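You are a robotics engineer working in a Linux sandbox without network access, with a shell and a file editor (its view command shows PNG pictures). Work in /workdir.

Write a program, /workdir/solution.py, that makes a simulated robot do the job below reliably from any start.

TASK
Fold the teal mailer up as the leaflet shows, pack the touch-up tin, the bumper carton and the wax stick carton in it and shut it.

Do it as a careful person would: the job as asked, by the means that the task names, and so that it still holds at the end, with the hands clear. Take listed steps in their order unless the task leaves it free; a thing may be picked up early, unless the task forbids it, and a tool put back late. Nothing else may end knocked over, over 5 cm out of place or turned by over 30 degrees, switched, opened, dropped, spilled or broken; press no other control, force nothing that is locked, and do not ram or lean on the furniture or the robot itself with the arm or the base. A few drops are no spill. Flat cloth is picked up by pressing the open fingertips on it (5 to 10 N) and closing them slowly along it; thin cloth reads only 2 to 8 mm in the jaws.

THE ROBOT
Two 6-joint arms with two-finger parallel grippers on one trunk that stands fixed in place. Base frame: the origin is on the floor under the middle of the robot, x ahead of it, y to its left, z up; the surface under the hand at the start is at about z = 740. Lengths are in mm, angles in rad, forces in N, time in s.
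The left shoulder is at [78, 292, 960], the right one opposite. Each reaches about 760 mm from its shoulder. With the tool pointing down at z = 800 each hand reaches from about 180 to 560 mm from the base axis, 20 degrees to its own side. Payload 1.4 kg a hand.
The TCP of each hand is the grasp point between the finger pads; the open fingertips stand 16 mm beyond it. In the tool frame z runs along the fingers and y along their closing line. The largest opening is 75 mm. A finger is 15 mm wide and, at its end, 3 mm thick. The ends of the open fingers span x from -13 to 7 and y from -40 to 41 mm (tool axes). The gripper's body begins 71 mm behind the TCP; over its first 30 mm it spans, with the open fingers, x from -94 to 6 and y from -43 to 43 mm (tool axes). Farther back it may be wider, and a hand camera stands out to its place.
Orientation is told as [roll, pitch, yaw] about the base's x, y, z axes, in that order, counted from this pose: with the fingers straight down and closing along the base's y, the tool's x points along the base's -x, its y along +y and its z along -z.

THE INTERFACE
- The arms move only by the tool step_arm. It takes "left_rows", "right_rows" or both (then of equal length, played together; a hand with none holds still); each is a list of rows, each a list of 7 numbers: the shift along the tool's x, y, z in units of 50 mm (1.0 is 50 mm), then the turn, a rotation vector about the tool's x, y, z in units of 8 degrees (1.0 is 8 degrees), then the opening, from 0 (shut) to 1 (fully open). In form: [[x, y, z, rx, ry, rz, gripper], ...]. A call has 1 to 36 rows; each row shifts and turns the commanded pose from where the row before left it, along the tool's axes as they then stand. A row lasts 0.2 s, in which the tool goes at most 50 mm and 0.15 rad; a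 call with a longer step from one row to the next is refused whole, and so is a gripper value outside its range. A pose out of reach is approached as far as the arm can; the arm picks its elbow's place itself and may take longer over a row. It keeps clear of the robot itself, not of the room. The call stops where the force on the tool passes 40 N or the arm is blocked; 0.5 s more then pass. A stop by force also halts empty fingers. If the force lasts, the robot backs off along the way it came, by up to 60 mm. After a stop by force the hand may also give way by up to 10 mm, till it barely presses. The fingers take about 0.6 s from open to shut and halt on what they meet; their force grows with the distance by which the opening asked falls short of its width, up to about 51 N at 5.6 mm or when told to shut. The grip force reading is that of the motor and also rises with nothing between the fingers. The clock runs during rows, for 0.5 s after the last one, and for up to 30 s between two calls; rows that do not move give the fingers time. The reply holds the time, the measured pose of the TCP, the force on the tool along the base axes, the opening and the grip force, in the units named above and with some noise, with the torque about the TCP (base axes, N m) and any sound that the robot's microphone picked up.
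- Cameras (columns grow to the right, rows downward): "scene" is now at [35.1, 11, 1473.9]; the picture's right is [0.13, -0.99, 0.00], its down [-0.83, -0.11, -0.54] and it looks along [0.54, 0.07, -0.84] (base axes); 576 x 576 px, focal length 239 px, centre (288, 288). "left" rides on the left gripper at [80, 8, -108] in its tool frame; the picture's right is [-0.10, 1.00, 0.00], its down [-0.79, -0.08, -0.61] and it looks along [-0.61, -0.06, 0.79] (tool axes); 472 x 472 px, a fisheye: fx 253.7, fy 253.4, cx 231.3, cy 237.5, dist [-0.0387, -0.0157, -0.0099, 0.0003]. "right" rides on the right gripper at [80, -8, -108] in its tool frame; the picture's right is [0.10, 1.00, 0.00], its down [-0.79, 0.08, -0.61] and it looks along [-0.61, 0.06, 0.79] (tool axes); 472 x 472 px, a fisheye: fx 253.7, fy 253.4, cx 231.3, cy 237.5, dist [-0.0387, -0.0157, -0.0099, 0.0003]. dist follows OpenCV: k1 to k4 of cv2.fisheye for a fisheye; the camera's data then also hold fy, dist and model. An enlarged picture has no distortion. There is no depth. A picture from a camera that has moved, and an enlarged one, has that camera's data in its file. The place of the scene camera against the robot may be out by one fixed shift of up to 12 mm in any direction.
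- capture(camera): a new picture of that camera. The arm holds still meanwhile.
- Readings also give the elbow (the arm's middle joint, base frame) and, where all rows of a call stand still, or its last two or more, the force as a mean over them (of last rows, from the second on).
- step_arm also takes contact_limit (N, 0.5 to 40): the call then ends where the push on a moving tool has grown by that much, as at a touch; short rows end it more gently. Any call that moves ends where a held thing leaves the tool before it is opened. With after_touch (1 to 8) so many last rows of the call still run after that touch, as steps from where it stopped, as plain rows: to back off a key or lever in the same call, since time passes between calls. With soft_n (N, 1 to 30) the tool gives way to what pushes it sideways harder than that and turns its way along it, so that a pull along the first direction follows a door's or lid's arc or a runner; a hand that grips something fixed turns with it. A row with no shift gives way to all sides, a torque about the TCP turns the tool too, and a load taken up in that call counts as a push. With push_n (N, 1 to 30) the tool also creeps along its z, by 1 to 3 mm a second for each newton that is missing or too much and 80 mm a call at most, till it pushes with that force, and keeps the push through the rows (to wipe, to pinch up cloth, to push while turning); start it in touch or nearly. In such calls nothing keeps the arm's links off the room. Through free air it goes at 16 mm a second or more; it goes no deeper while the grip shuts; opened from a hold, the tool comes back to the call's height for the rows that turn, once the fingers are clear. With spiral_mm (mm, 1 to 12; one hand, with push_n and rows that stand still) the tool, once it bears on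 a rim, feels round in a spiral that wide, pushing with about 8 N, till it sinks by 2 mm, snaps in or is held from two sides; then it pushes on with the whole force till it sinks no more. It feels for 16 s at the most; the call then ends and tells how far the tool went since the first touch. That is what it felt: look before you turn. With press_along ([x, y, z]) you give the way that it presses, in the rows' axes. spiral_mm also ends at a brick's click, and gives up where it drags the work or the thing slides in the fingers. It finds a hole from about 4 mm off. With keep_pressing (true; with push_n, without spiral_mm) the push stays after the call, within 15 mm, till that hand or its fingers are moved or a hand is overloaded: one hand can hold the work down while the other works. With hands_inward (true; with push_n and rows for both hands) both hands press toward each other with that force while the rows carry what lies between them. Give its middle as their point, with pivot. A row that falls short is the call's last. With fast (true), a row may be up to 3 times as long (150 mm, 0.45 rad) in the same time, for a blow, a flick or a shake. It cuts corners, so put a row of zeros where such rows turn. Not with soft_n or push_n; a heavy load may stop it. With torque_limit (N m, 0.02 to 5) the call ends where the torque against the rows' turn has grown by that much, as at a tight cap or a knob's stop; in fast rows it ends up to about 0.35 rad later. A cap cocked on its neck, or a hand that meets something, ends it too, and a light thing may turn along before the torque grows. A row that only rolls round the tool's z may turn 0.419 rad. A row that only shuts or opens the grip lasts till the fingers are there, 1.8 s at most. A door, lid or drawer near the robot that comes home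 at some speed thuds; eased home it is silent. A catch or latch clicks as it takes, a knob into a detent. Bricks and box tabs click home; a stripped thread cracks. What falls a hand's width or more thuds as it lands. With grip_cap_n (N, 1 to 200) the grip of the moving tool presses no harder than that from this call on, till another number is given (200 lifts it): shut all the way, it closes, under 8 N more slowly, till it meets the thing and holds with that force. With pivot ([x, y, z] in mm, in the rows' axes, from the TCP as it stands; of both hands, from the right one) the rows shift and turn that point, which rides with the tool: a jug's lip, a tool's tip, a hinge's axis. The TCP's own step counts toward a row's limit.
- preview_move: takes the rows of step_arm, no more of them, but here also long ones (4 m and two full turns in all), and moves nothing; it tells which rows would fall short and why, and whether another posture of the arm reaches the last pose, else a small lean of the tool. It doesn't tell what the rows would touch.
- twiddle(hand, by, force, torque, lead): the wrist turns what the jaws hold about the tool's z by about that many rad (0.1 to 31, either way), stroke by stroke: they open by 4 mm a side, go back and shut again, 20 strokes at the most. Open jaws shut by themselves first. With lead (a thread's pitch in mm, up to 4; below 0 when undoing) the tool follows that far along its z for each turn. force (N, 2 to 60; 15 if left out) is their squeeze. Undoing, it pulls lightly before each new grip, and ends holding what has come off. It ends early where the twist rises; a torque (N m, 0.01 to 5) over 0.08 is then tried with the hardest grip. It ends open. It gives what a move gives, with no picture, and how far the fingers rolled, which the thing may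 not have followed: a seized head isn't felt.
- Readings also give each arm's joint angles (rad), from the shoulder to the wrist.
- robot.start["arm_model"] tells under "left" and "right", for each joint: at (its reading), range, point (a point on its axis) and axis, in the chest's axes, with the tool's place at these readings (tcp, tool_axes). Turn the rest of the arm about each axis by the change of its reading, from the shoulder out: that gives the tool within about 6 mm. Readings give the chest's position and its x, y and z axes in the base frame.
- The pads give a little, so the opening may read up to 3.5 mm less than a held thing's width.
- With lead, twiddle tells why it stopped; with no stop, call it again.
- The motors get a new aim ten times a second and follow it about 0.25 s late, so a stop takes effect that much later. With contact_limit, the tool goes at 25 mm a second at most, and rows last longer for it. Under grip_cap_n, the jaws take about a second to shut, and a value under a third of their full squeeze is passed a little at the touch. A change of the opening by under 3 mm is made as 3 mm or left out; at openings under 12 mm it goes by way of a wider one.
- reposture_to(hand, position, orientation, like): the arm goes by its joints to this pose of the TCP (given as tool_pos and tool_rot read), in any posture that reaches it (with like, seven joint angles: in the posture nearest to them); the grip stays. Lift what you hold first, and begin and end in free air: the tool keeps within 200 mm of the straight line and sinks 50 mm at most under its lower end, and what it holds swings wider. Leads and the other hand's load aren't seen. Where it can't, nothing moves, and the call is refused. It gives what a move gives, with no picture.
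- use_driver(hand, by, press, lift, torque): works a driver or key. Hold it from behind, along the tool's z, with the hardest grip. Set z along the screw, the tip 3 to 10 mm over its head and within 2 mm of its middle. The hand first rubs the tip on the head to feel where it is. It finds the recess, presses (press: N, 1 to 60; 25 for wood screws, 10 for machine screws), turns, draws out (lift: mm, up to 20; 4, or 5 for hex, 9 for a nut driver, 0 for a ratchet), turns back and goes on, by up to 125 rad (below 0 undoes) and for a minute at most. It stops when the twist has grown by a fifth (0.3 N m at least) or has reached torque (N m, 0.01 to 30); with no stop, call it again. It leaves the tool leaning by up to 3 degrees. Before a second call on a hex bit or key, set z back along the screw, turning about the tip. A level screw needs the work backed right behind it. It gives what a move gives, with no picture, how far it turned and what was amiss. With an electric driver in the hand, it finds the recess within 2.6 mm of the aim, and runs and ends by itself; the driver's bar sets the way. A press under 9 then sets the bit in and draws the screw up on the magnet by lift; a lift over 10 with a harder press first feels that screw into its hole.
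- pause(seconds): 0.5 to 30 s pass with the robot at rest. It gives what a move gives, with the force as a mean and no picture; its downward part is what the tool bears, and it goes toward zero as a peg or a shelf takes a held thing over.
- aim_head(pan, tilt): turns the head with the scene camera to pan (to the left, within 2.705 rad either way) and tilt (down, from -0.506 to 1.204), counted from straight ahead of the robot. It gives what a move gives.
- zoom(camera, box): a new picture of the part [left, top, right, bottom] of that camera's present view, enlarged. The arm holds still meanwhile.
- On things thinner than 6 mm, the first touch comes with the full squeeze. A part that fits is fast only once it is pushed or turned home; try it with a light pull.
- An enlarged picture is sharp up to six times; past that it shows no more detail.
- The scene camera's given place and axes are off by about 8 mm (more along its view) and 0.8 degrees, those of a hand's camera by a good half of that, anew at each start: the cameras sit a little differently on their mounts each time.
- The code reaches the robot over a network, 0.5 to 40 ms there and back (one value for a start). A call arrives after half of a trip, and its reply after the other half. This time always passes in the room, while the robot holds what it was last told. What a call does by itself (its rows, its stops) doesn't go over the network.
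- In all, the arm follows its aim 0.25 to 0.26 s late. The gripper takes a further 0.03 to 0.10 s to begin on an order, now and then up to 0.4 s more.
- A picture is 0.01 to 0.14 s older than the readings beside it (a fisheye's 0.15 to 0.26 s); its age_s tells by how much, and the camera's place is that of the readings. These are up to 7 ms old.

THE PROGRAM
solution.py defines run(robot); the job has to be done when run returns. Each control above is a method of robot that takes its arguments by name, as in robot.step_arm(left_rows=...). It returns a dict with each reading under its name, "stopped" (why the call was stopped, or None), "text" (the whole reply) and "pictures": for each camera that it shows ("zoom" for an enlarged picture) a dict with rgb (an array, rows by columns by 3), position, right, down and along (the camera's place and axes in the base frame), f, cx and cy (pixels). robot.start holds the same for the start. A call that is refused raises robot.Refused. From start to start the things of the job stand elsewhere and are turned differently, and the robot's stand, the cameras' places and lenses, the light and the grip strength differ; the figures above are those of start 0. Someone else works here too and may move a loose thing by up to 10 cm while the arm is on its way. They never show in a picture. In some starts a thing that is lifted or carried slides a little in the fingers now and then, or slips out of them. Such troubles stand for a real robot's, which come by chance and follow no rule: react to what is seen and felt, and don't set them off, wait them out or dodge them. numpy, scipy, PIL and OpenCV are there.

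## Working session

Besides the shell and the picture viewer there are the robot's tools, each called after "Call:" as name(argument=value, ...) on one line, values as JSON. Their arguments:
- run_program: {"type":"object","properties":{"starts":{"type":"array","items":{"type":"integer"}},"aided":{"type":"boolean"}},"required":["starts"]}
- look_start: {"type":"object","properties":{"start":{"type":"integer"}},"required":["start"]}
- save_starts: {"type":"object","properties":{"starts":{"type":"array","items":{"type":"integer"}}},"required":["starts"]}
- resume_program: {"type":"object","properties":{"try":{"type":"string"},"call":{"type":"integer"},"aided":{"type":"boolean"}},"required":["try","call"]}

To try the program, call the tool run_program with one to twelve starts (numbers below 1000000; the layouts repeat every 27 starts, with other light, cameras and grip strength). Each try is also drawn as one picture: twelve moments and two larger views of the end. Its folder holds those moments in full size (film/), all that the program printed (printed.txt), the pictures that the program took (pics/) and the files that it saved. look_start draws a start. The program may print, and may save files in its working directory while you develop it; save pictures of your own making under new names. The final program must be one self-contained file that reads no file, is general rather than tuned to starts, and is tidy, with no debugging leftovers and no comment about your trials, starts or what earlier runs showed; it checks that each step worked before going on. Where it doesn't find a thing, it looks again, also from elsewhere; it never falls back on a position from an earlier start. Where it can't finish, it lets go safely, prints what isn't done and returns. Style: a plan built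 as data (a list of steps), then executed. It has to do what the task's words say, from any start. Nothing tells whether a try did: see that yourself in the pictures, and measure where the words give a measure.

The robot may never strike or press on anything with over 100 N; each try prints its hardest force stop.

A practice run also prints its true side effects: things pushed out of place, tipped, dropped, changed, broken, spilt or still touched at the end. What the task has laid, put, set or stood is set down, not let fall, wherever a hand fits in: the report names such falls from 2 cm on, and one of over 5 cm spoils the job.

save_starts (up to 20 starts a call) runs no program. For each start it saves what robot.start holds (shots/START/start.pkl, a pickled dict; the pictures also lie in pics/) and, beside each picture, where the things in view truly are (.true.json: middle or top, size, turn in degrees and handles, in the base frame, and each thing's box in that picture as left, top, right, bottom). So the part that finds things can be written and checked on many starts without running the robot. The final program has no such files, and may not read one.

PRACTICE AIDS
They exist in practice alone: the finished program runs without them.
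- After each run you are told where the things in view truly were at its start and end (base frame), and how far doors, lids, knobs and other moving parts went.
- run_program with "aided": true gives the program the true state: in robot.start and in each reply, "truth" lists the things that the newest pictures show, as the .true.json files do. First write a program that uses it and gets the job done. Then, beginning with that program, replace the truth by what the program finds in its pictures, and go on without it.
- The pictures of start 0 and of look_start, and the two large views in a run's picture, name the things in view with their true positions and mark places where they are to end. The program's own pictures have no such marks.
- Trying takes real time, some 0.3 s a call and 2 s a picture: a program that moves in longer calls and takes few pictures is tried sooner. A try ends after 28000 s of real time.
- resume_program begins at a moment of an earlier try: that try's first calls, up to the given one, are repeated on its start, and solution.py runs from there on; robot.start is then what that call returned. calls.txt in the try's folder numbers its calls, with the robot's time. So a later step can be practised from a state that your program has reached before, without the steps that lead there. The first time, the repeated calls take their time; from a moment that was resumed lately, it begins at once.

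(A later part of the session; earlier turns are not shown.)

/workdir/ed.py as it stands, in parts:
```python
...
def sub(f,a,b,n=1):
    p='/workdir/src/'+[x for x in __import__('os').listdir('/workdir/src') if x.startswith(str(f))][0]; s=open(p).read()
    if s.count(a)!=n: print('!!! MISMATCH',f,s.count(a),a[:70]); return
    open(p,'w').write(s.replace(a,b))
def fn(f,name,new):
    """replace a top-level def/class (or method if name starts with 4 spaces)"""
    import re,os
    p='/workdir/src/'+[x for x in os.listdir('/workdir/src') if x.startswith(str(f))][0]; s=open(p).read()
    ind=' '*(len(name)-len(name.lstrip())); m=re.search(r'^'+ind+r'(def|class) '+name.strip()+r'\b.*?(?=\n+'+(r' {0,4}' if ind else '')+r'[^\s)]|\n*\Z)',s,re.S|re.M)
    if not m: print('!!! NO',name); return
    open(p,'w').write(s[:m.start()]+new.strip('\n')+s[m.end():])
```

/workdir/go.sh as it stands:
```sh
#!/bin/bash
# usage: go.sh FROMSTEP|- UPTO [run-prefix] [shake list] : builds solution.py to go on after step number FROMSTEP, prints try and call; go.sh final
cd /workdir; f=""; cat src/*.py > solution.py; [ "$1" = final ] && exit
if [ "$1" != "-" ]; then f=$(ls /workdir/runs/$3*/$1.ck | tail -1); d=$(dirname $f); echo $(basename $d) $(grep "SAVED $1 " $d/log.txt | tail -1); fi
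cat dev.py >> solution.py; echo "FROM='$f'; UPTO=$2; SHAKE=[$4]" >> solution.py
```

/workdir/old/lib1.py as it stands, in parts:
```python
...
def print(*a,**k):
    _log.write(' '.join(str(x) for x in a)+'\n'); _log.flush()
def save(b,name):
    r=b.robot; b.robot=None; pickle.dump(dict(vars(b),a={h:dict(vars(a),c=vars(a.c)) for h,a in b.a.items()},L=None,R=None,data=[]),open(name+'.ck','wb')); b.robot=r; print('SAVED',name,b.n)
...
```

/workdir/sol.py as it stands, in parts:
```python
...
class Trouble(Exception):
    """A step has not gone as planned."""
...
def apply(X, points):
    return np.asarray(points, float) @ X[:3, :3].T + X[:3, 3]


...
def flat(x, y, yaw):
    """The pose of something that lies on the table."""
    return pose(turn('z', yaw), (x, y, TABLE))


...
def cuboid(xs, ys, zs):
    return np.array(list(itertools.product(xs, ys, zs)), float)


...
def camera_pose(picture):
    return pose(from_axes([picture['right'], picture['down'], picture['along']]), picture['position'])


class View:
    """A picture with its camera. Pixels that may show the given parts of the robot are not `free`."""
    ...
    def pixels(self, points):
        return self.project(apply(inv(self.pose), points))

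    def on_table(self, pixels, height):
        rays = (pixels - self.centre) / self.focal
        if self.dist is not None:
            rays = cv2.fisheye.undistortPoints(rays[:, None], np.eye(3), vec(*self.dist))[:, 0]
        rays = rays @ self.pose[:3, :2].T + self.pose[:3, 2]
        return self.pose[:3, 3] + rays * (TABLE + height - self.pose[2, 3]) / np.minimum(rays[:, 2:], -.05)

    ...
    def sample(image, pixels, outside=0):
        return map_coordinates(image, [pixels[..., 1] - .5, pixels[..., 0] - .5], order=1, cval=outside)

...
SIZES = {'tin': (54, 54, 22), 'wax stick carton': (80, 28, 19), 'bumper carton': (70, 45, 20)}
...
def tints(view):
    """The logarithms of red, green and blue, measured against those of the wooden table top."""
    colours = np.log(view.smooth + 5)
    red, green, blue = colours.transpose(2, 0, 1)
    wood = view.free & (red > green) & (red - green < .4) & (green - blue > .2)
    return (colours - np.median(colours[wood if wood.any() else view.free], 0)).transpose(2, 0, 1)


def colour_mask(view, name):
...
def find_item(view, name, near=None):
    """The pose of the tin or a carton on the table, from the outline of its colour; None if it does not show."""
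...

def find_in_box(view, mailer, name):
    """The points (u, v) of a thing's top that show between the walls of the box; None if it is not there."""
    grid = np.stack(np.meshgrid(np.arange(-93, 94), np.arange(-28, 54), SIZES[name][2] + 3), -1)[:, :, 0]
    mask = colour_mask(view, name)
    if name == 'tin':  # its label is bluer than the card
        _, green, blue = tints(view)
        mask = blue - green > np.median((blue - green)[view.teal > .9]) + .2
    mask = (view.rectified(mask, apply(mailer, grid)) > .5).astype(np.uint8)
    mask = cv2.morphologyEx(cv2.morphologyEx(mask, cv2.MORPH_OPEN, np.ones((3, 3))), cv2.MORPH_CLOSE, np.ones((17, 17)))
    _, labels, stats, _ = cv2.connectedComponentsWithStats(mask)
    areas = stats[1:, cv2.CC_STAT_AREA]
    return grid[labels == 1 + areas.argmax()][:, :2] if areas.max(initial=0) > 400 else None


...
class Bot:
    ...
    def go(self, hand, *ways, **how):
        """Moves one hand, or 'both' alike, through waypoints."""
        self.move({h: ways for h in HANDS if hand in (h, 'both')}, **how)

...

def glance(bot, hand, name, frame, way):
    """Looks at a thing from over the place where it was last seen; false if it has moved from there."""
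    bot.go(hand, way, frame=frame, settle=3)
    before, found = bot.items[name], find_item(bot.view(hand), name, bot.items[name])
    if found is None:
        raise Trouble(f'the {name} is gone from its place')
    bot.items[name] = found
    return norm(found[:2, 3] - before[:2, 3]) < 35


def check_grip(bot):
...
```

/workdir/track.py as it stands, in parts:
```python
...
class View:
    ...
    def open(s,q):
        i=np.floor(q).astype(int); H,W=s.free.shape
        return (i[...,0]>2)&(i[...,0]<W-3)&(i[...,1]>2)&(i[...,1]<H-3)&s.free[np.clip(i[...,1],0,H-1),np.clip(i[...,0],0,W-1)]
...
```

View /tmp/a.png

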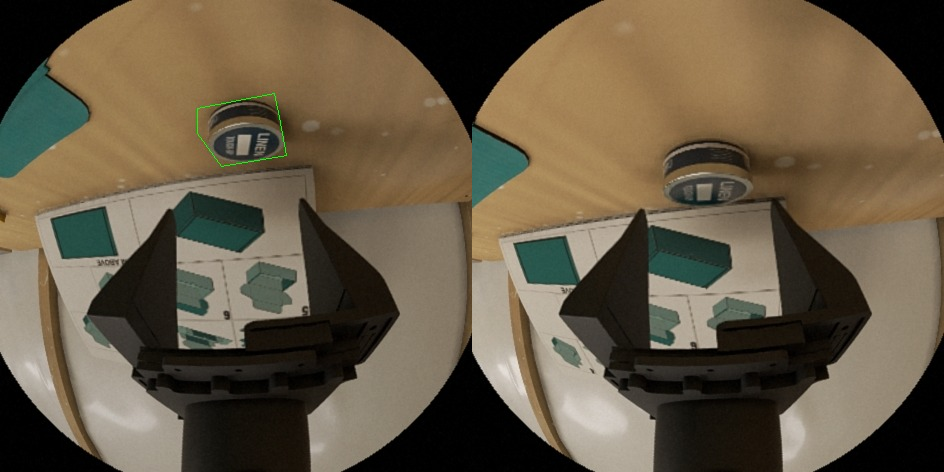

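```bash
cd /workdir && cat src/*.py > sol.py && sed -n 1,75p src/3_vision.py && cat > /tmp/t.py <<'EOF'
import sys,json; sys.path.insert(0,'/workdir')
from sol import *
from PIL import Image
def load(p):
    d=json.load(open(p+'.json')); d['rgb']=np.array(Image.open(p+'.png').convert('RGB')); return d
d=load('/workdir/runs/142_start125/pics/070_left'); print({k:v for k,v in d.items() if k!='rgb'})
v=View(d,camera_pose(d)); r,g,b=tints(v); m=colour_mask(v,'tin')
ims=[v.rgb,np.dstack([m*255]*3),np.dstack([np.clip((r+2)*100,0,255).astype(np.uint8)]*3)]
Image.fromarray(np.hstack([i[100:260,150:330] for i in ims])).resize((1620,480),0).save('/tmp/a.png')
print(np.round(r[185:225:2,235],2)); print(np.round((b-r)[185:225:2,235],2))
EOF
python3 /tmp/t.py
```

```text
# ---- Seeing the mailer ----

Rim = namedtuple('Rim', 'panel points pixels normals')
Fit = namedtuple('Fit', 'pose twist covariance angles spread seen matched')
CELL = 4
TABLE_GRID = np.moveaxis(np.mgrid[0:1000:CELL, -700:700:CELL, TABLE:TABLE + 1][..., 0], 0, -1)


def camera_pose(picture):
    return pose(from_axes([picture['right'], picture['down'], picture['along']]), picture['position'])


class View:
    """A picture with its camera. Pixels that may show the given parts of the robot are not `free`."""

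    def __init__(self, picture, place, far_parts=(), near_parts=()):
        self.pose, self.rgb, self.dist = place, picture['rgb'], picture.get('dist')
        self.focal, self.centre = vec(picture['f'], picture.get('fy', picture['f'])), vec(picture['cx'], picture['cy'])
        self.smooth = cv2.GaussianBlur(self.rgb.astype(np.float32), (0, 0), .7)
        red, green = self.smooth[..., 0], self.smooth[..., 1]
        self.chroma = green - red
        hue = self.chroma / (green + red + 10)
        self.teal = np.clip((hue - .05) / .2, 0, 1)
        grey = ((hue > -.09) & (hue < .14) | (self.smooth.max(2) < 14)).astype(np.uint8)
        grey = cv2.morphologyEx(grey, cv2.MORPH_OPEN, np.ones((5, 5)))
        robot = grey & cv2.dilate(self.cover(far_parts), np.ones((25, 25))) | self.cover(near_parts)
        self.free = cv2.dilate(robot, np.ones((7, 7))) == 0
        if self.dist is not None:
            rows, columns = np.indices(hue.shape)
            self.free &= np.hypot(columns - self.centre[0], rows - self.centre[1]) < 1.02 * self.focal[0]

    def project(self, points):
        """The pixels of points that are given in the camera's frame."""
        if self.dist is None:
            return self.centre + self.focal * points[..., :2] / np.maximum(points[..., 2:], 1)
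        radius = norm(points[..., :2], axis=-1, keepdims=True) + 1e-9
        angle = np.arctan2(radius, points[..., 2:])
        stretch = np.polyval([*self.dist[::-1], 1], np.minimum(angle, 1.3) ** 2)
        return self.centre + self.focal * points[..., :2] / radius * angle * stretch

    def pixels(self, points):
        return self.project(apply(inv(self.pose), points))

    def on_table(self, pixels, height):
        rays = (pixels - self.centre) / self.focal
        if self.dist is not None:
            rays = cv2.fisheye.undistortPoints(rays[:, None], np.eye(3), vec(*self.dist))[:, 0]
        rays = rays @ self.pose[:3, :2].T + self.pose[:3, 2]
        return self.pose[:3, 3] + rays * (TABLE + height - self.pose[2, 3]) / np.minimum(rays[:, 2:], -.05)

    def cover(self, bodies):
        """The pixels that convex bodies cover."""
        mask = np.zeros(self.rgb.shape[:2], np.uint8)
        for corners in bodies:
            corners = apply(inv(self.pose), corners)
            points = (corners[:, None] + corners).reshape(-1, 3) / 2
            pixels = np.clip(self.project(points[points[:, 2] > 15]), -3000, 3000).astype(np.int32)
            if len(pixels) > 2:
                cv2.fillConvexPoly(mask, cv2.convexHull(pixels), 1)
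        return mask

    @staticmethod
    def sample(image, pixels, outside=0):
        return map_coordinates(image, [pixels[..., 1] - .5, pixels[..., 0] - .5], order=1, cval=outside)

    def usable(self, pixels):
        index, size = np.floor(pixels).astype(int), np.array(self.free.shape[::-1])
        column, row = np.moveaxis(np.clip(index, 0, size - 1), -1, 0)
        return ((index > 2) & (index < size - 3)).all(-1) & self.free[row, column]

    def rectified(self, image, grid=TABLE_GRID):
        """The image's values at a grid of points in the room; 0 where they are hidden."""
        points = apply(inv(self.pose), grid)
        pixels = self.project(points)
        shown = self.usable(pixels) & (points[..., 2] > .3 * norm(points, axis=-1))
{'position': [531.6, 226.2, 812.8], 'right': [0.3308, 0.9341, 0.1347], 'down': [0.1587, -0.1958, 0.9677], 'along': [0.9302, -0.2988, -0.213], 'f': 253.7, 'cx': 231.3, 'cy': 237.5, 'fy': 253.4, 'dist': [-0.0387, -0.0157, -0.0099, 0.0003], 'model': 'fisheye', 'age_s': 0.193}
[ 0.06 -0.03 -0.1  -0.15 -0.17 -0.19 -0.19 -0.32 -1.63 -2.07 -0.8  -0.34
 -0.07 -0.05 -0.06 -0.12 -0.05 -0.03 -0.01 -0.01]
[0.41 0.36 0.35 0.37 0.38 0.38 0.38 0.44 0.79 1.1  0.47 0.3  0.31 0.32
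 0.32 0.3  0.31 0.31 0.31 0.31]
```

View /tmp/a.png

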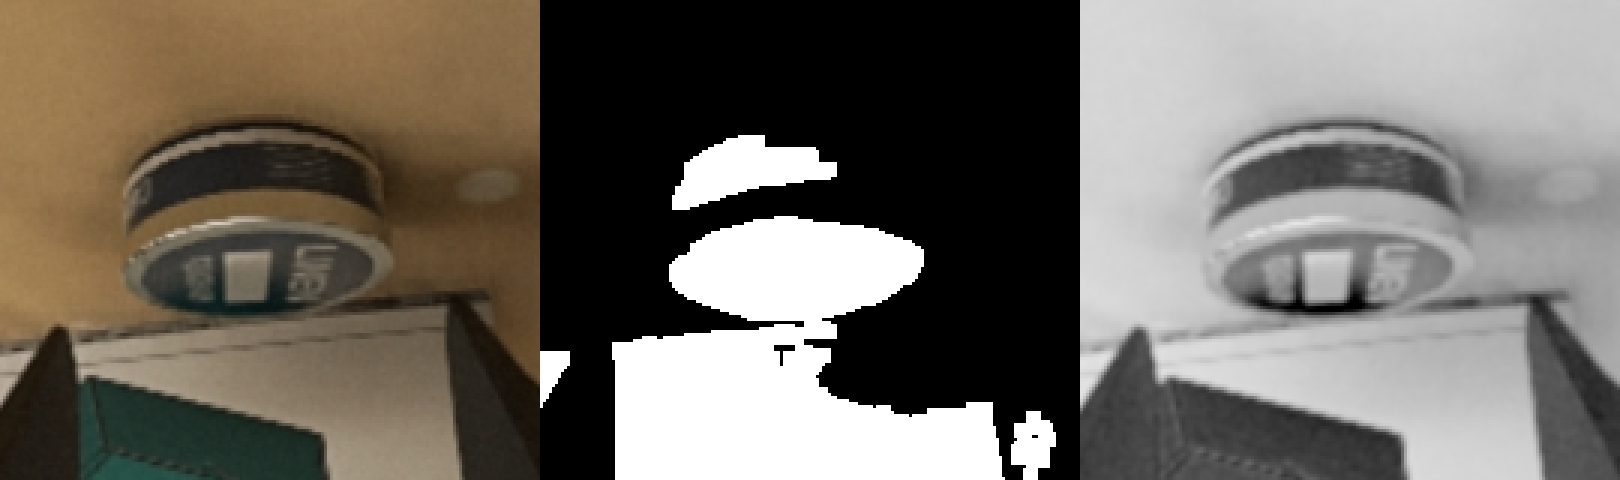

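```bash
cd /workdir && cat > /tmp/e.py <<'EOF'
from ed import *
fn(6, 'glance', '''def glance(bot, hand, name, frame, way):
    """Looks at a thing from over the place where it was last seen; false if it has moved from there."""
    bot.go(hand, way, frame=frame, settle=3)
    view, before = bot.view(hand), bot.items[name]
    if (found := find_item(view, name, before)) is not None:
        bot.items[name] = found
    elif not shows_at(view, name, before):  # it may be there, with its outline running into something behind it
        raise Trouble(f'the {name} is gone from its place')
    return norm(bot.items[name][:2, 3] - before[:2, 3]) < 35
''')
sub(3, '''def find_in_box(view''', '''def shows_at(view, name, place):
    """Whether the picture has a thing's colour where the middle of its top would be."""
    middle = apply(place, cuboid((-6, 6), (-6, 6), SIZES[name][2:]))
    return view.sample(colour_mask(view, name), view.pixels(middle)).all()


def find_in_box(view''')
EOF
PYTHONPATH=/workdir python3 /tmp/e.py; cat src/*.py > sol.py; grep -n "def cuboid" -A3 src/1_geometry.py; cat >> /tmp/t.py <<'EOF'
c=v.on_table(np.array([[236.,189.]]),22)[0]; print(c)
for dx,dy in ((0,0),(10,0),(-10,0),(0,10),(0,40),(-60,0)): print(dx,dy,shows_at(v,'tin',flat(c[0]+dx,c[1]+dy,0)))
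EOF
python3 /tmp/t.py | tail -7; ./go.sh - 99
```

```text
119:def cuboid(xs, ys, zs):
120-    return np.array(list(itertools.product(xs, ys, zs)), float)
121-
122-
[647.11248302 195.1778947  762.        ]
0 0 True
10 0 True
-10 0 True
0 10 False
0 40 False
-60 0 False
```

```bash
cd /workdir && sed -i 's/view.pixels(middle)).all()/view.pixels(middle)).mean() > .5/' src/3_vision.py && ./go.sh - 99 && cp -r src /tmp/src_142
```

```text
(no output)
```

Call:
run_program(starts=[244,228,232,233,237,238,221,225,222,224,234,242], aided=true)

```text
start 244: the program ran to its end; ended at 1093 s after 636 calls; force stops 0; side effects: none; picture: runs/143_start244/film.png
truly, at the start (base frame, mm): teal mailer middle [461.0, 11.0, 741.0], turned -57.0 degrees; touch-up tin middle [534.0, 298.0, 751.0], turned -71.0 degrees; teal mailer inside top [464.0, 14.0, 743.0], turned -57.0 degrees; bumper carton middle [467.0, -381.0, 750.0], turned 167.0 degrees; wax stick carton middle [714.0, -113.0, 749.0], turned 85.0 degrees; teal mailer left front ear middle [318.0, 67.0, 741.0], turned to -0.0 degrees (shut 90.0, open 0.0); teal mailer left wall top middle [365.0, 159.0, 741.0], turned to 0.0 degrees (shut 90.0, open 0.0); teal mailer left outer wall middle [386.0, 127.0, 741.0], turned to -0.0 degrees (shut 90.0, open 0.0); teal mailer front wall middle [385.0, -38.0, 741.0], turned to 0.0 degrees (shut 90.0, open 0.0); teal mailer left inner wall middle [345.0, 190.0, 741.0], turned to 0.0 degrees (shut 90.0, open 0.0); teal mailer right front ear middle [454.0, -142.0, 741.0], turned to -0.0 degrees (shut 90.0, open 0.0); teal mailer left back ear middle [468.0, 165.0, 741.0], turned to 0.0 degrees (shut 90.0, open 0.0); teal mailer right outer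 wall middle [536.0, -104.0, 741.0], turned to -0.0 degrees (shut 90.0, open 0.0); teal mailer right wall top middle [557.0, -136.0, 741.0], turned to 0.0 degrees (shut 90.0, open 0.0); teal mailer back wall middle [537.0, 61.0, 741.0], turned to -0.0 degrees (shut 90.0, open 0.0); teal mailer right inner wall middle [577.0, -167.0, 741.0], turned to 0.0 degrees (shut 90.0, open 0.0)
truly, at the end (base frame, mm): teal mailer middle [414.0, 3.0, 741.0], turned -91.0 degrees; touch-up tin middle [416.0, 61.0, 754.0], turned -72.0 degrees; teal mailer inside top [418.0, 3.0, 743.0], turned -91.0 degrees; bumper carton middle [418.0, -6.0, 753.0], turned 179.0 degrees; wax stick carton middle [417.0, -63.0, 752.0], turned -1.0 degrees; teal mailer left wall top middle [416.0, 103.0, 811.0], turned to 80.9 degrees (shut 90.0, open 0.0); teal mailer left front ear middle [384.0, 104.0, 775.0], turned to 89.5 degrees (shut 90.0, open 0.0); teal mailer right wall top middle [411.0, -97.0, 811.0], turned to 80.1 degrees (shut 90.0, open 0.0); teal mailer right front ear middle [380.0, -96.0, 775.0], turned to 89.5 degrees (shut 90.0, open 0.0); teal mailer left outer wall middle [416.0, 107.0, 776.0], turned to 89.7 degrees (shut 90.0, open 0.0); teal mailer right outer wall middle [411.0, -100.0, 776.0], turned to 89.7 degrees (shut 90.0, open 0.0); teal mailer left inner wall middle [416.0, 100.0, 778.0], turned to 98.5 degrees (shut 90.0, open 0.0); teal mailer right inner wall middle [411.0, -93.0, 778.0], turned to 99.2 degrees (shut 90.0, open 0.0); teal mailer left lid wing middle [418.0, 94.0, 783.0], turned to 92.1 degrees (shut 90.0, open 0.0); teal mailer right lid wing middle [413.0, -85.0, 783.0], turned to 98.8 degrees (shut 90.0, open 0.0)
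truly, parts that move: teal mailer left front ear turns from 90 (shut) to 0 (open) degrees: -0 at the start, -77.8 to 158.9 on the way, 89.5 at the end; teal mailer left wall top turns from 90 (shut) to 0 (open) degrees: 0 at the start, -0.7 to 99.1 on the way, 80.9 at the end; teal mailer left outer wall turns from 90 (shut) to 0 (open) degrees: -0 at the start, -3.7 to 90.4 on the way, 89.7 at the end; teal mailer front wall turns from 90 (shut) to 0 (open) degrees: 0 at the start, 0 to 162.6 on the way, 89.4 at the end; teal mailer left inner wall turns from 90 (shut) to 0 (open) degrees: 0 at the start, 0 to 108.4 on the way, 98.5 at the end; teal mailer right front ear turns from 90 (shut) to 0 (open) degrees: -0 at the start, -77.8 to 158.8 on the way, 89.5 at the end; teal mailer left back ear turns from 90 (shut) to 0 (open) degrees: 0 at the start, -77.6 to 153.1 on the way, 89.5 at the end; teal mailer right outer wall turns from 90 (shut) to 0 (open) degrees: -0 at the start, -0 to 90.4 on the way, 89.7 at the end

start 228: the program ran to its end; ended at 1081 s after 613 calls; force stops 0; side effects: none; picture: runs/143_start228/film.png
truly, at the start (base frame, mm): teal mailer middle [433.0, 77.0, 741.0], turned -55.0 degrees; touch-up tin middle [694.0, 330.0, 751.0], turned -61.0 degrees; teal mailer inside top [436.0, 79.0, 743.0], turned -55.0 degrees; bumper carton middle [468.0, -335.0, 750.0], turned 161.0 degrees; wax stick carton middle [651.0, -54.0, 749.0], turned -43.0 degrees; teal mailer left front ear middle [288.0, 127.0, 741.0], turned to -0.0 degrees (shut 90.0, open 0.0); teal mailer left outer wall middle [353.0, 189.0, 741.0], turned to -0.0 degrees (shut 90.0, open 0.0); teal mailer left wall top middle [331.0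, 220.0, 741.0], turned to 0.0 degrees (shut 90.0, open 0.0); teal mailer left inner wall middle [310.0, 251.0, 741.0], turned to 0.0 degrees (shut 90.0, open 0.0); teal mailer right front ear middle [432.0, -77.0, 741.0], turned to -0.0 degrees (shut 90.0, open 0.0); teal mailer front wall middle [359.0, 24.0, 741.0], turned to 0.0 degrees (shut 90.0, open 0.0); teal mailer left back ear middle [434.0, 230.0, 741.0], turned to 0.0 degrees (shut 90.0, open 0.0); teal mailer right outer wall middle [513.0, -36.0, 741.0], turned to -0.0 degrees (shut 90.0, open 0.0); teal mailer back wall middle [507.0, 129.0, 741.0], turned to -0.0 degrees (shut 90.0, open 0.0); teal mailer right wall top middle [535.0, -67.0, 741.0], turned to 0.0 degrees (shut 90.0, open 0.0); teal mailer right inner wall middle [556.0, -97.0, 741.0], turned to 0.0 degrees (shut 90.0, open 0.0)
truly, at the end (base frame, mm): teal mailer middle [400.0, 1.0, 741.0], turned -91.0 degrees; touch-up tin middle [405.0, 56.0, 754.0], turned -66.0 degrees; teal mailer inside top [404.0, 1.0, 743.0], turned -91.0 degrees; bumper carton middle [401.0, -8.0, 753.0], turned 179.0 degrees; wax stick carton middle [398.0, -61.0, 752.0], turned 0.0 degrees; teal mailer left wall top middle [402.0, 101.0, 811.0], turned to 80.4 degrees (shut 90.0, open 0.0); teal mailer left front ear middle [370.0, 102.0, 775.0], turned to 89.5 degrees (shut 90.0, open 0.0); teal mailer right wall top middle [397.0, -99.0, 811.0], turned to 80.8 degrees (shut 90.0, open 0.0); teal mailer right front ear middle [366.0, -98.0, 775.0], turned to 89.5 degrees (shut 90.0, open 0.0); teal mailer left outer wall middle [402.0, 105.0, 776.0], turned to 89.7 degrees (shut 90.0, open 0.0); teal mailer right outer wall middle [397.0, -102.0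, 776.0], turned to 89.7 degrees (shut 90.0, open 0.0); teal mailer left inner wall middle [402.0, 98.0, 778.0], turned to 98.9 degrees (shut 90.0, open 0.0); teal mailer right inner wall middle [397.0, -95.0, 778.0], turned to 98.5 degrees (shut 90.0, open 0.0); teal mailer left lid wing middle [404.0, 92.0, 783.0], turned to 92.4 degrees (shut 90.0, open 0.0); teal mailer right lid wing middle [399.0, -87.0, 783.0], turned to 99.0 degrees (shut 90.0, open 0.0)
truly, parts that move: teal mailer left front ear turns from 90 (shut) to 0 (open) degrees: -0 at the start, -77.3 to 157.2 on the way, 89.5 at the end; teal mailer left outer wall turns from 90 (shut) to 0 (open) degrees: -0 at the start, -2.7 to 90.4 on the way, 89.7 at the end; teal mailer left wall top turns from 90 (shut) to 0 (open) degrees: 0 at the start, -1.4 to 99.3 on the way, 80.4 at the end; teal mailer left inner wall turns from 90 (shut) to 0 (open) degrees: 0 at the start, 0 to 109.9 on the way, 98.9 at the end; teal mailer right front ear turns from 90 (shut) to 0 (open) degrees: -0 at the start, -77.3 to 160 on the way, 89.5 at the end; teal mailer front wall turns from 90 (shut) to 0 (open) degrees: 0 at the start, 0 to 162.4 on the way, 89.4 at the end; teal mailer left back ear turns from 90 (shut) to 0 (open) degrees: 0 at the start, -78 to 150.6 on the way, 89.5 at the end; teal mailer right outer wall turns from 90 (shut) to 0 (open) degrees: -0 at the start, -0 to 90.4 on the way, 89.7 at the end

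start 232: the program ran to its end; ended at 1033 s after 598 calls; force stops 0; side effects: none; picture: runs/143_start232/film.png
truly, at the start (base frame, mm): teal mailer middle [328.0, -144.0, 741.0], turned -65.0 degrees; touch-up tin middle [466.0, 159.0, 751.0], turned -12.0 degrees; teal mailer inside top [332.0, -143.0, 743.0], turned -65.0 degrees; bumper carton middle [490.0, -431.0, 750.0], turned -93.0 degrees; wax stick carton middle [641.0, -254.0, 749.0], turned 66.0 degrees; teal mailer left wall top middle [253.0, 15.0, 741.0], turned to 0.0 degrees (shut 90.0, open 0.0); teal mailer left outer wall middle [269.0, -19.0, 741.0], turned to -0.0 degrees (shut 90.0, open 0.0); teal mailer left inner wall middle [237.0, 48.0, 741.0], turned to 0.0 degrees (shut 90.0, open 0.0); teal mailer left back ear middle [356.0, 7.0, 741.0], turned to 0.0 degrees (shut 90.0, open 0.0); teal mailer left front ear middle [194.0, -70.0, 741.0], turned to -0.0 degrees (shut 90.0, open 0.0); teal mailer right front ear middle [301.0, -296.0, 741.0], turned to -0.0 degrees (shut 90.0, open 0.0); teal mailer left lid wing middle [441.0, 39.0, 741.0], turned to 0.0 degrees (shut 90.0, open 0.0); teal mailer back wall middle [411.0, -105.0, 741.0], turned to -0.0 degrees (shut 90.0, open 0.0); teal mailer right outer wall middle [387.0, -269.0, 741.0], turned to -0.0 degrees (shut 90.0, open 0.0); teal mailer right wall top middle [404.0, -303.0, 741.0], turned to 0.0 degrees (shut 90.0, open 0.0); teal mailer front wall middle [246.0, -183.0, 741.0], turned to 0.0 degrees (shut 90.0, open 0.0)
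truly, at the end (base frame, mm): teal mailer middle [408.0, -6.0, 741.0], turned -93.0 degrees; touch-up tin middle [417.0, 51.0, 754.0], turned 5.0 degrees; teal mailer inside top [412.0, -6.0, 743.0], turned -93.0 degrees; bumper carton middle [411.0, -14.0, 753.0], turned -3.0 degrees; wax stick carton middle [409.0, -70.0, 752.0], turned -3.0 degrees; teal mailer right wall top middle [402.0, -106.0, 811.0], turned to 80.5 degrees (shut 90.0, open 0.0); teal mailer left front ear middle [382.0, 96.0, 775.0], turned to 89.5 degrees (shut 90.0, open 0.0); teal mailer left wall top middle [414.0, 94.0, 811.0], turned to 81.0 degrees (shut 90.0, open 0.0); teal mailer right front ear middle [371.0, -104.0, 775.0], turned to 89.5 degrees (shut 90.0, open 0.0); teal mailer right outer wall middle [402.0, -109.0, 776.0], turned to 89.7 degrees (shut 90.0, open 0.0); teal mailer left outer wall middle [414.0, 98.0, 776.0], turned to 89.7 degrees (shut 90.0, open 0.0); teal mailer right inner wall middle [403.0, -102.0, 778.0], turned to 98.8 degrees (shut 90.0, open 0.0); teal mailer left inner wall middle [413.0, 91.0, 778.0], turned to 98.3 degrees (shut 90.0, open 0.0); teal mailer left lid wing middle [415.0, 85.0, 783.0], turned to 93.5 degrees (shut 90.0, open 0.0); teal mailer right lid wing middle [405.0, -94.0, 783.0], turned to 97.1 degrees (shut 90.0, open 0.0)
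truly, parts that move: teal mailer left wall top turns from 90 (shut) to 0 (open) degrees: 0 at the start, -0.7 to 99 on the way, 81 at the end; teal mailer left outer wall turns from 90 (shut) to 0 (open) degrees: -0 at the start, -3.1 to 90.4 on the way, 89.7 at the end; teal mailer left inner wall turns from 90 (shut) to 0 (open) degrees: 0 at the start, 0 to 107.8 on the way, 98.3 at the end; teal mailer left back ear turns from 90 (shut) to 0 (open) degrees: 0 at the start, -78.8 to 153.8 on the way, 89.5 at the end; teal mailer left front ear turns from 90 (shut) to 0 (open) degrees: -0 at the start, -77.9 to 159.4 on the way, 89.5 at the end; teal mailer right front ear turns from 90 (shut) to 0 (open) degrees: -0 at the start, -77.9 to 160.7 on the way, 89.5 at the end; teal mailer left lid wing turns from 90 (shut) to 0 (open) degrees: 0 at the start, -0.1 to 163 on the way, 93.5 at the end; teal mailer back wall turns from 90 (shut) to 0 (open) degrees: -0 at the start, -0 to 162.9 on the way, 90.9 at the end

start 233: the program ran to its end; ended at 1078 s after 614 calls; force stops 0; side effects: none; picture: runs/143_start233/film.png
truly, at the start (base frame, mm): teal mailer middle [399.0, -69.0, 741.0], turned -78.0 degrees; touch-up tin middle [659.0, 185.0, 751.0], turned -17.0 degrees; teal mailer inside top [403.0, -68.0, 743.0], turned -78.0 degrees; bumper carton middle [330.0, -364.0, 750.0], turned -5.0 degrees; wax stick carton middle [627.0, -228.0, 749.0], turned 156.0 degrees; teal mailer right front ear middle [337.0, -210.0, 741.0], turned to -0.0 degrees (shut 90.0, open 0.0); teal mailer right wall top middle [435.0, -241.0, 741.0], turned to 0.0 degrees (shut 90.0, open 0.0); teal mailer right outer wall middle [427.0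, -204.0, 741.0], turned to -0.0 degrees (shut 90.0, open 0.0); teal mailer left front ear middle [286.0, 35.0, 741.0], turned to -0.0 degrees (shut 90.0, open 0.0); teal mailer right inner wall middle [443.0, -277.0, 741.0], turned to 0.0 degrees (shut 90.0, open 0.0); teal mailer front wall middle [310.0, -87.0, 741.0], turned to 0.0 degrees (shut 90.0, open 0.0); teal mailer left outer wall middle [371.0, 66.0, 741.0], turned to -0.0 degrees (shut 90.0, open 0.0); teal mailer left wall top middle [363.0, 103.0, 741.0], turned to 0.0 degrees (shut 90.0, open 0.0); teal mailer left inner wall middle [356.0, 140.0, 741.0], turned to 0.0 degrees (shut 90.0, open 0.0); teal mailer right back ear middle [513.0, -173.0, 741.0], turned to 0.0 degrees (shut 90.0, open 0.0); teal mailer left back ear middle [461.0, 72.0, 741.0], turned to 0.0 degrees (shut 90.0, open 0.0)
truly, at the end (base frame, mm): teal mailer middle [408.0, 5.0, 741.0], turned -93.0 degrees; touch-up tin middle [417.0, 60.0, 754.0], turned -7.0 degrees; teal mailer inside top [412.0, 5.0, 743.0], turned -93.0 degrees; bumper carton middle [408.0, -3.0, 753.0], turned -2.0 degrees; wax stick carton middle [404.0, -58.0, 752.0], turned 178.0 degrees; teal mailer right wall top middle [403.0, -95.0, 811.0], turned to 81.1 degrees (shut 90.0, open 0.0); teal mailer right front ear middle [371.0, -93.0, 775.0], turned to 89.5 degrees (shut 90.0, open 0.0); teal mailer left front ear middle [381.0, 107.0, 775.0], turned to 89.5 degrees (shut 90.0, open 0.0); teal mailer left wall top middle [413.0, 105.0, 811.0], turned to 81.2 degrees (shut 90.0, open 0.0); teal mailer right outer wall middle [403.0, -98.0, 776.0], turned to 89.7 degrees (shut 90.0, open 0.0); teal mailer right inner wall middle [403.0, -91.0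, 778.0], turned to 98.3 degrees (shut 90.0, open 0.0); teal mailer left outer wall middle [413.0, 108.0, 776.0], turned to 89.7 degrees (shut 90.0, open 0.0); teal mailer right lid wing middle [405.0, -83.0, 783.0], turned to 98.8 degrees (shut 90.0, open 0.0); teal mailer left inner wall middle [413.0, 101.0, 778.0], turned to 98.2 degrees (shut 90.0, open 0.0); teal mailer left lid wing middle [414.0, 96.0, 783.0], turned to 92.4 degrees (shut 90.0, open 0.0)
truly, parts that move: teal mailer right front ear turns from 90 (shut) to 0 (open) degrees: -0 at the start, -77.2 to 157.7 on the way, 89.5 at the end; teal mailer right wall top turns from 90 (shut) to 0 (open) degrees: 0 at the start, -1.1 to 99.1 on the way, 81.1 at the end; teal mailer right outer wall turns from 90 (shut) to 0 (open) degrees: -0 at the start, -0 to 90.4 on the way, 89.7 at the end; teal mailer left front ear turns from 90 (shut) to 0 (open) degrees: -0 at the start, -77.2 to 156.5 on the way, 89.5 at the end; teal mailer right inner wall turns from 90 (shut) to 0 (open) degrees: 0 at the start, 0 to 110.2 on the way, 98.3 at the end; teal mailer front wall turns from 90 (shut) to 0 (open) degrees: 0 at the start, 0 to 162.4 on the way, 89.4 at the end; teal mailer left outer wall turns from 90 (shut) to 0 (open) degrees: -0 at the start, -3.1 to 90.4 on the way, 89.7 at the end; teal mailer left wall top turns from 90 (shut) to 0 (open) degrees: 0 at the start, -1.3 to 99.3 on the way, 81.2 at the end

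start 237: the program ran to its end; ended at 1022 s after 584 calls; force stops 0; side effects: none; picture: runs/143_start237/film.png
truly, at the start (base frame, mm): teal mailer middle [431.0, 47.0, 741.0], turned -67.0 degrees; touch-up tin middle [493.0, 323.0, 751.0], turned 144.0 degrees; teal mailer inside top [435.0, 49.0, 743.0], turned -67.0 degrees; bumper carton middle [600.0, -279.0, 750.0], turned 153.0 degrees; wax stick carton middle [647.0, -384.0, 749.0], turned -83.0 degrees; teal mailer left front ear middle [300.0, 128.0, 741.0], turned to -0.0 degrees (shut 90.0, open 0.0); teal mailer front wall middle [347.0, 12.0, 741.0], turned to 0.0 degrees (shut 90.0, open 0.0); teal mailer left outer wall middle [377.0, 175.0, 741.0], turned to -0.0 degrees (shut 90.0, open 0.0); teal mailer left wall top middle [363.0, 210.0, 741.0], turned to 0.0 degrees (shut 90.0, open 0.0); teal mailer left inner wall middle [348.0, 244.0, 741.0], turned to 0.0 degrees (shut 90.0, open 0.0); teal mailer left back ear middle [465.0, 197.0, 741.0], turned to 0.0 degrees (shut 90.0, open 0.0); teal mailer back wall middle [515.0, 83.0, 741.0], turned to -0.0 degrees (shut 90.0, open 0.0); teal mailer right front ear middle [397.0, -103.0, 741.0], turned to -0.0 degrees (shut 90.0, open 0.0); teal mailer right outer wall middle [484.0, -80.0, 741.0], turned to -0.0 degrees (shut 90.0, open 0.0); teal mailer left lid wing middle [552.0, 226.0, 741.0], turned to 0.0 degrees (shut 90.0, open 0.0); teal mailer right back ear middle [562.0, -33.0, 741.0], turned to 0.0 degrees (shut 90.0, open 0.0)
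truly, at the end (base frame, mm): teal mailer middle [408.0, -5.0, 741.0], turned -90.0 degrees; touch-up tin middle [404.0, 48.0, 754.0], turned 137.0 degrees; teal mailer inside top [412.0, -5.0, 743.0], turned -90.0 degrees; bumper carton middle [406.0, -13.0, 753.0], turned -179.0 degrees; wax stick carton middle [409.0, -69.0, 752.0], turned 2.0 degrees; teal mailer right wall top middle [408.0, -106.0, 811.0], turned to 80.8 degrees (shut 90.0, open 0.0); teal mailer left wall top middle [407.0, 95.0, 811.0], turned to 81.4 degrees (shut 90.0, open 0.0); teal mailer right outer wall middle [408.0, -109.0, 776.0], turned to 89.7 degrees (shut 90.0, open 0.0); teal mailer left outer wall middle [407.0, 98.0, 776.0], turned to 89.7 degrees (shut 90.0, open 0.0); teal mailer right inner wall middle [408.0, -102.0, 778.0], turned to 98.5 degrees (shut 90.0, open 0.0); teal mailer left inner wall middle [407.0, 91.0, 778.0], turned to 98.0 degrees (shut 90.0, open 0.0); teal mailer right lid wing middle [410.0, -93.0, 783.0], turned to 98.8 degrees (shut 90.0, open 0.0); teal mailer left lid wing middle [409.0, 84.0, 783.0], turned to 95.3 degrees (shut 90.0, open 0.0)
truly, parts that move: teal mailer left front ear turns from 90 (shut) to 0 (open) degrees: -0 at the start, -77.8 to 157.1 on the way, 89.5 at the end; teal mailer front wall turns from 90 (shut) to 0 (open) degrees: 0 at the start, 0 to 162.6 on the way, 89.4 at the end; teal mailer left outer wall turns from 90 (shut) to 0 (open) degrees: -0 at the start, -2.8 to 90.4 on the way, 89.7 at the end; teal mailer left wall top turns from 90 (shut) to 0 (open) degrees: 0 at the start, -0.8 to 98.9 on the way, 81.4 at the end; teal mailer left inner wall turns from 90 (shut) to 0 (open) degrees: 0 at the start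, 0 to 107.3 on the way, 98 at the end; teal mailer left back ear turns from 90 (shut) to 0 (open) degrees: 0 at the start, -78.8 to 152.1 on the way, 89.5 at the end; teal mailer back wall turns from 90 (shut) to 0 (open) degrees: -0 at the start, -0 to 162.5 on the way, 90.9 at the end; teal mailer right front ear turns from 90 (shut) to 0 (open) degrees: -0 at the start, -77.8 to 160.2 on the way, 89.5 at the end

start 238: the program ran to its end; ended at 1032 s after 588 calls; force stops 0; side effects: none; picture: runs/143_start238/film.png
truly, at the start (base frame, mm): teal mailer middle [393.0, -101.0, 741.0], turned -78.0 degrees; touch-up tin middle [611.0, 172.0, 751.0], turned -11.0 degrees; teal mailer inside top [396.0, -100.0, 743.0], turned -78.0 degrees; bumper carton middle [514.0, -396.0, 750.0], turned -78.0 degrees; wax stick carton middle [601.0, -294.0, 749.0], turned 129.0 degrees; teal mailer left front ear middle [279.0, 3.0, 741.0], turned to -0.0 degrees (shut 90.0, open 0.0); teal mailer left outer wall middle [364.0, 34.0, 741.0], turned to -0.0 degrees (shut 90.0, open 0.0); teal mailer left wall top middle [356.0, 71.0, 741.0], turned to 0.0 degrees (shut 90.0, open 0.0); teal mailer left inner wall middle [349.0, 108.0, 741.0], turned to 0.0 degrees (shut 90.0, open 0.0); teal mailer front wall middle [304.0, -119.0, 741.0], turned to 0.0 degrees (shut 90.0, open 0.0); teal mailer right front ear middle [331.0, -242.0, 741.0], turned to -0.0 degrees (shut 90.0, open 0.0); teal mailer left back ear middle [455.0, 40.0, 741.0], turned to 0.0 degrees (shut 90.0, open 0.0); teal mailer right outer wall middle [421.0, -236.0, 741.0], turned to -0.0 degrees (shut 90.0, open 0.0); teal mailer right wall top middle [429.0, -273.0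, 741.0], turned to 0.0 degrees (shut 90.0, open 0.0); teal mailer right inner wall middle [436.0, -309.0, 741.0], turned to 0.0 degrees (shut 90.0, open 0.0); teal mailer back wall middle [482.0, -82.0, 741.0], turned to -0.0 degrees (shut 90.0, open 0.0)
truly, at the end (base frame, mm): teal mailer middle [417.0, 3.0, 741.0], turned -91.0 degrees; touch-up tin middle [419.0, 56.0, 754.0], turned 2.0 degrees; teal mailer inside top [421.0, 3.0, 743.0], turned -91.0 degrees; bumper carton middle [416.0, -7.0, 753.0], turned -1.0 degrees; wax stick carton middle [419.0, -62.0, 752.0], turned -180.0 degrees; teal mailer left wall top middle [420.0, 104.0, 811.0], turned to 80.9 degrees (shut 90.0, open 0.0); teal mailer left front ear middle [388.0, 104.0, 775.0], turned to 89.5 degrees (shut 90.0, open 0.0); teal mailer right wall top middle [415.0, -97.0, 811.0], turned to 81.0 degrees (shut 90.0, open 0.0); teal mailer right front ear middle [383.0, -96.0, 775.0], turned to 89.5 degrees (shut 90.0, open 0.0); teal mailer left outer wall middle [420.0, 107.0, 776.0], turned to 89.7 degrees (shut 90.0, open 0.0); teal mailer right outer wall middle [415.0, -100.0, 776.0], turned to 89.7 degrees (shut 90.0, open 0.0); teal mailer left inner wall middle [420.0, 100.0, 778.0], turned to 98.4 degrees (shut 90.0, open 0.0); teal mailer right inner wall middle [415.0, -93.0, 778.0], turned to 98.3 degrees (shut 90.0, open 0.0); teal mailer left lid wing middle [421.0, 92.0, 783.0], turned to 96.8 degrees (shut 90.0, open 0.0); teal mailer right lid wing middle [417.0, -86.0, 783.0], turned to 96.5 degrees (shut 90.0, open 0.0)
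truly, parts that move: teal mailer left front ear turns from 90 (shut) to 0 (open) degrees: -0 at the start, -77.2 to 157.3 on the way, 89.5 at the end; teal mailer left outer wall turns from 90 (shut) to 0 (open) degrees: -0 at the start, -2.6 to 90.4 on the way, 89.7 at the end; teal mailer left wall top turns from 90 (shut) to 0 (open) degrees: 0 at the start, -0.6 to 99.3 on the way, 80.9 at the end; teal mailer left inner wall turns from 90 (shut) to 0 (open) degrees: 0 at the start, 0 to 110.2 on the way, 98.4 at the end; teal mailer front wall turns from 90 (shut) to 0 (open) degrees: 0 at the start, 0 to 162.4 on the way, 89.4 at the end; teal mailer right front ear turns from 90 (shut) to 0 (open) degrees: -0 at the start, -77.2 to 158.4 on the way, 89.5 at the end; teal mailer left back ear turns from 90 (shut) to 0 (open) degrees: 0 at the start, -76.8 to 152 on the way, 89.5 at the end; teal mailer right outer wall turns from 90 (shut) to 0 (open) degrees: -0 at the start, -0.3 to 90.4 on the way, 89.7 at the end

start 221: the program ran to its end; ended at 1029 s after 596 calls; force stops 0; side effects: none; picture: runs/143_start221/film.png
truly, at the start (base frame, mm): teal mailer middle [317.0, 143.0, 741.0], turned -59.0 degrees; touch-up tin middle [342.0, 491.0, 751.0], turned 169.0 degrees; teal mailer inside top [320.0, 145.0, 743.0], turned -59.0 degrees; bumper carton middle [548.0, 14.0, 750.0], turned 15.0 degrees; wax stick carton middle [410.0, -204.0, 749.0], turned -118.0 degrees; teal mailer right front ear middle [304.0, -11.0, 741.0], turned to -0.0 degrees (shut 90.0, open 0.0); teal mailer front wall middle [239.0, 96.0, 741.0], turned to 0.0 degrees (shut 90.0, open 0.0); teal mailer right outer wall middle [387.0,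 24.0, 741.0], turned to -0.0 degrees (shut 90.0, open 0.0); teal mailer left back ear middle [330.0, 296.0, 741.0], turned to 0.0 degrees (shut 90.0, open 0.0); teal mailer right wall top middle [406.0, -8.0, 741.0], turned to 0.0 degrees (shut 90.0, open 0.0); teal mailer left outer wall middle [246.0, 261.0, 741.0], turned to -0.0 degrees (shut 90.0, open 0.0); teal mailer left wall top middle [227.0, 294.0, 741.0], turned to 0.0 degrees (shut 90.0, open 0.0); teal mailer right inner wall middle [426.0, -40.0, 741.0], turned to 0.0 degrees (shut 90.0, open 0.0); teal mailer left lid wing middle [412.0, 336.0, 741.0], turned to 0.0 degrees (shut 90.0, open 0.0); teal mailer back wall middle [395.0, 189.0, 741.0], turned to -0.0 degrees (shut 90.0, open 0.0); teal mailer left inner wall middle [208.0, 326.0, 741.0], turned to 0.0 degrees (shut 90.0, open 0.0)
truly, at the end (base frame, mm): teal mailer middle [409.0, -1.0, 741.0], turned -93.0 degrees; touch-up tin middle [408.0, 57.0, 754.0], turned 106.0 degrees; teal mailer inside top [413.0, -1.0, 743.0], turned -93.0 degrees; bumper carton middle [413.0, -10.0, 753.0], turned -3.0 degrees; wax stick carton middle [409.0, -65.0, 752.0], turned 179.0 degrees; teal mailer right wall top middle [404.0, -101.0, 811.0], turned to 80.2 degrees (shut 90.0, open 0.0); teal mailer left front ear middle [383.0, 101.0, 775.0], turned to 89.5 degrees (shut 90.0, open 0.0); teal mailer left wall top middle [414.0, 99.0, 811.0], turned to 81.2 degrees (shut 90.0, open 0.0); teal mailer right front ear middle [372.0, -99.0, 775.0], turned to 89.5 degrees (shut 90.0, open 0.0); teal mailer right outer wall middle [403.0, -104.0, 776.0], turned to 89.7 degrees (shut 90.0, open 0.0); teal mailer left outer wall middle [415.0, 102.0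, 776.0], turned to 89.7 degrees (shut 90.0, open 0.0); teal mailer right inner wall middle [404.0, -97.0, 778.0], turned to 99.1 degrees (shut 90.0, open 0.0); teal mailer left inner wall middle [414.0, 95.0, 778.0], turned to 98.1 degrees (shut 90.0, open 0.0); teal mailer left lid wing middle [416.0, 91.0, 783.0], turned to 90.5 degrees (shut 90.0, open 0.0); teal mailer right lid wing middle [406.0, -89.0, 783.0], turned to 98.4 degrees (shut 90.0, open 0.0)
truly, parts that move: teal mailer right front ear turns from 90 (shut) to 0 (open) degrees: -0 at the start, -77.5 to 157.9 on the way, 89.5 at the end; teal mailer front wall turns from 90 (shut) to 0 (open) degrees: 0 at the start, 0 to 162.5 on the way, 89.4 at the end; teal mailer right outer wall turns from 90 (shut) to 0 (open) degrees: -0 at the start, -0.5 to 90.4 on the way, 89.7 at the end; teal mailer left back ear turns from 90 (shut) to 0 (open) degrees: 0 at the start, -77.8 to 153.7 on the way, 89.5 at the end; teal mailer right wall top turns from 90 (shut) to 0 (open) degrees: 0 at the start, -0.2 to 99.4 on the way, 80.2 at the end; teal mailer left outer wall turns from 90 (shut) to 0 (open) degrees: -0 at the start, -3 to 90.5 on the way, 89.7 at the end; teal mailer left wall top turns from 90 (shut) to 0 (open) degrees: 0 at the start, -0.8 to 99 on the way, 81.2 at the end; teal mailer right inner wall turns from 90 (shut) to 0 (open) degrees: 0 at the start, 0 to 110 on the way, 99.1 at the end

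start 225: the program ran to its end; ended at 1075 s after 625 calls; force stops 0; side effects: none; picture: runs/143_start225/film.png
truly, at the start (base frame, mm): teal mailer middle [257.0, 43.0, 741.0], turned -77.0 degrees; touch-up tin middle [395.0, 390.0, 751.0], turned 66.0 degrees; teal mailer inside top [261.0, 44.0, 743.0], turned -77.0 degrees; bumper carton middle [407.0, -277.0, 750.0], turned -168.0 degrees; wax stick carton middle [563.0, -113.0, 749.0], turned -24.0 degrees; teal mailer right outer wall middle [289.0, -91.0, 741.0], turned to -0.0 degrees (shut 90.0, open 0.0); teal mailer right wall top middle [297.0, -128.0, 741.0], turned to 0.0 degrees (shut 90.0, open 0.0); teal mailer right inner wall middle [306.0, -164.0, 741.0], turned to 0.0 degrees (shut 90.0, open 0.0); teal mailer right back ear middle [373.0, -58.0, 741.0], turned to 0.0 degrees (shut 90.0, open 0.0); teal mailer right front ear middle [199.0, -99.0, 741.0], turned to -0.0 degrees (shut 90.0, open 0.0); teal mailer left back ear middle [315.0, 186.0, 741.0], turned to 0.0 degrees (shut 90.0, open 0.0); teal mailer left outer wall middle [225.0, 177.0, 741.0], turned to -0.0 degrees (shut 90.0, open 0.0); teal mailer back wall middle [346.0, 64.0, 741.0], turned to -0.0 degrees (shut 90.0, open 0.0); teal mailer right lid wing middle [460.0, -30.0, 741.0], turned to 0.0 degrees (shut 90.0, open 0.0); teal mailer left wall top middle [216.0, 214.0, 741.0], turned to 0.0 degrees (shut 90.0, open 0.0); teal mailer left lid wing middle [405.0, 199.0, 741.0], turned to 0.0 degrees (shut 90.0, open 0.0)
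truly, at the end (base frame, mm): teal mailer middle [424.0, 5.0, 741.0], turned -94.0 degrees; touch-up tin middle [436.0, 56.0, 754.0], turned 47.0 degrees; teal mailer inside top [428.0, 5.0, 743.0], turned -94.0 degrees; bumper carton middle [427.0, -3.0, 753.0], turned 175.0 degrees; wax stick carton middle [424.0, -58.0, 752.0], turned -4.0 degrees; teal mailer left front ear middle [399.0, 107.0, 775.0], turned to 89.5 degrees (shut 90.0, open 0.0); teal mailer left wall top middle [431.0, 105.0, 811.0], turned to 80.5 degrees (shut 90.0, open 0.0); teal mailer right wall top middle [416.0, -95.0, 811.0], turned to 80.4 degrees (shut 90.0, open 0.0); teal mailer right front ear middle [385.0, -93.0, 775.0], turned to 89.5 degrees (shut 90.0, open 0.0); teal mailer left outer wall middle [431.0, 108.0, 776.0], turned to 89.7 degrees (shut 90.0, open 0.0); teal mailer right outer wall middle [416.0, -98.0, 776.0], turned to 89.7 degrees (shut 90.0, open 0.0); teal mailer left inner wall middle [431.0, 101.0, 778.0], turned to 98.8 degrees (shut 90.0, open 0.0); teal mailer right inner wall middle [417.0, -91.0, 778.0], turned to 98.9 degrees (shut 90.0, open 0.0); teal mailer left lid wing middle [432.0, 94.0, 783.0], turned to 97.0 degrees (shut 90.0, open 0.0); teal mailer right lid wing middle [419.0, -83.0, 783.0], turned to 98.8 degrees (shut 90.0, open 0.0)
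truly, parts that move: teal mailer right outer wall turns from 90 (shut) to 0 (open) degrees: -0 at the start, -0 to 90.4 on the way, 89.7 at the end; teal mailer right wall top turns from 90 (shut) to 0 (open) degrees: 0 at the start, -0.9 to 97.9 on the way, 80.4 at the end; teal mailer right inner wall turns from 90 (shut) to 0 (open) degrees: 0 at the start, 0 to 110.5 on the way, 98.9 at the end; teal mailer right back ear turns from 90 (shut) to 0 (open) degrees: 0 at the start, -78.7 to 159 on the way, 89.5 at the end; teal mailer right front ear turns from 90 (shut) to 0 (open) degrees: -0 at the start, -77.7 to 159.1 on the way, 89.5 at the end; teal mailer left back ear turns from 90 (shut) to 0 (open) degrees: 0 at the start, -78.7 to 154 on the way, 89.5 at the end; teal mailer left outer wall turns from 90 (shut) to 0 (open) degrees: -0 at the start, -3.6 to 90.4 on the way, 89.7 at the end; teal mailer back wall turns from 90 (shut) to 0 (open) degrees: -0 at the start, -0 to 162.5 on the way, 90.9 at the end

start 222: the program ran to its end; ended at 1165 s after 692 calls; force stops 0; side effects: none; picture: runs/143_start222/film.png
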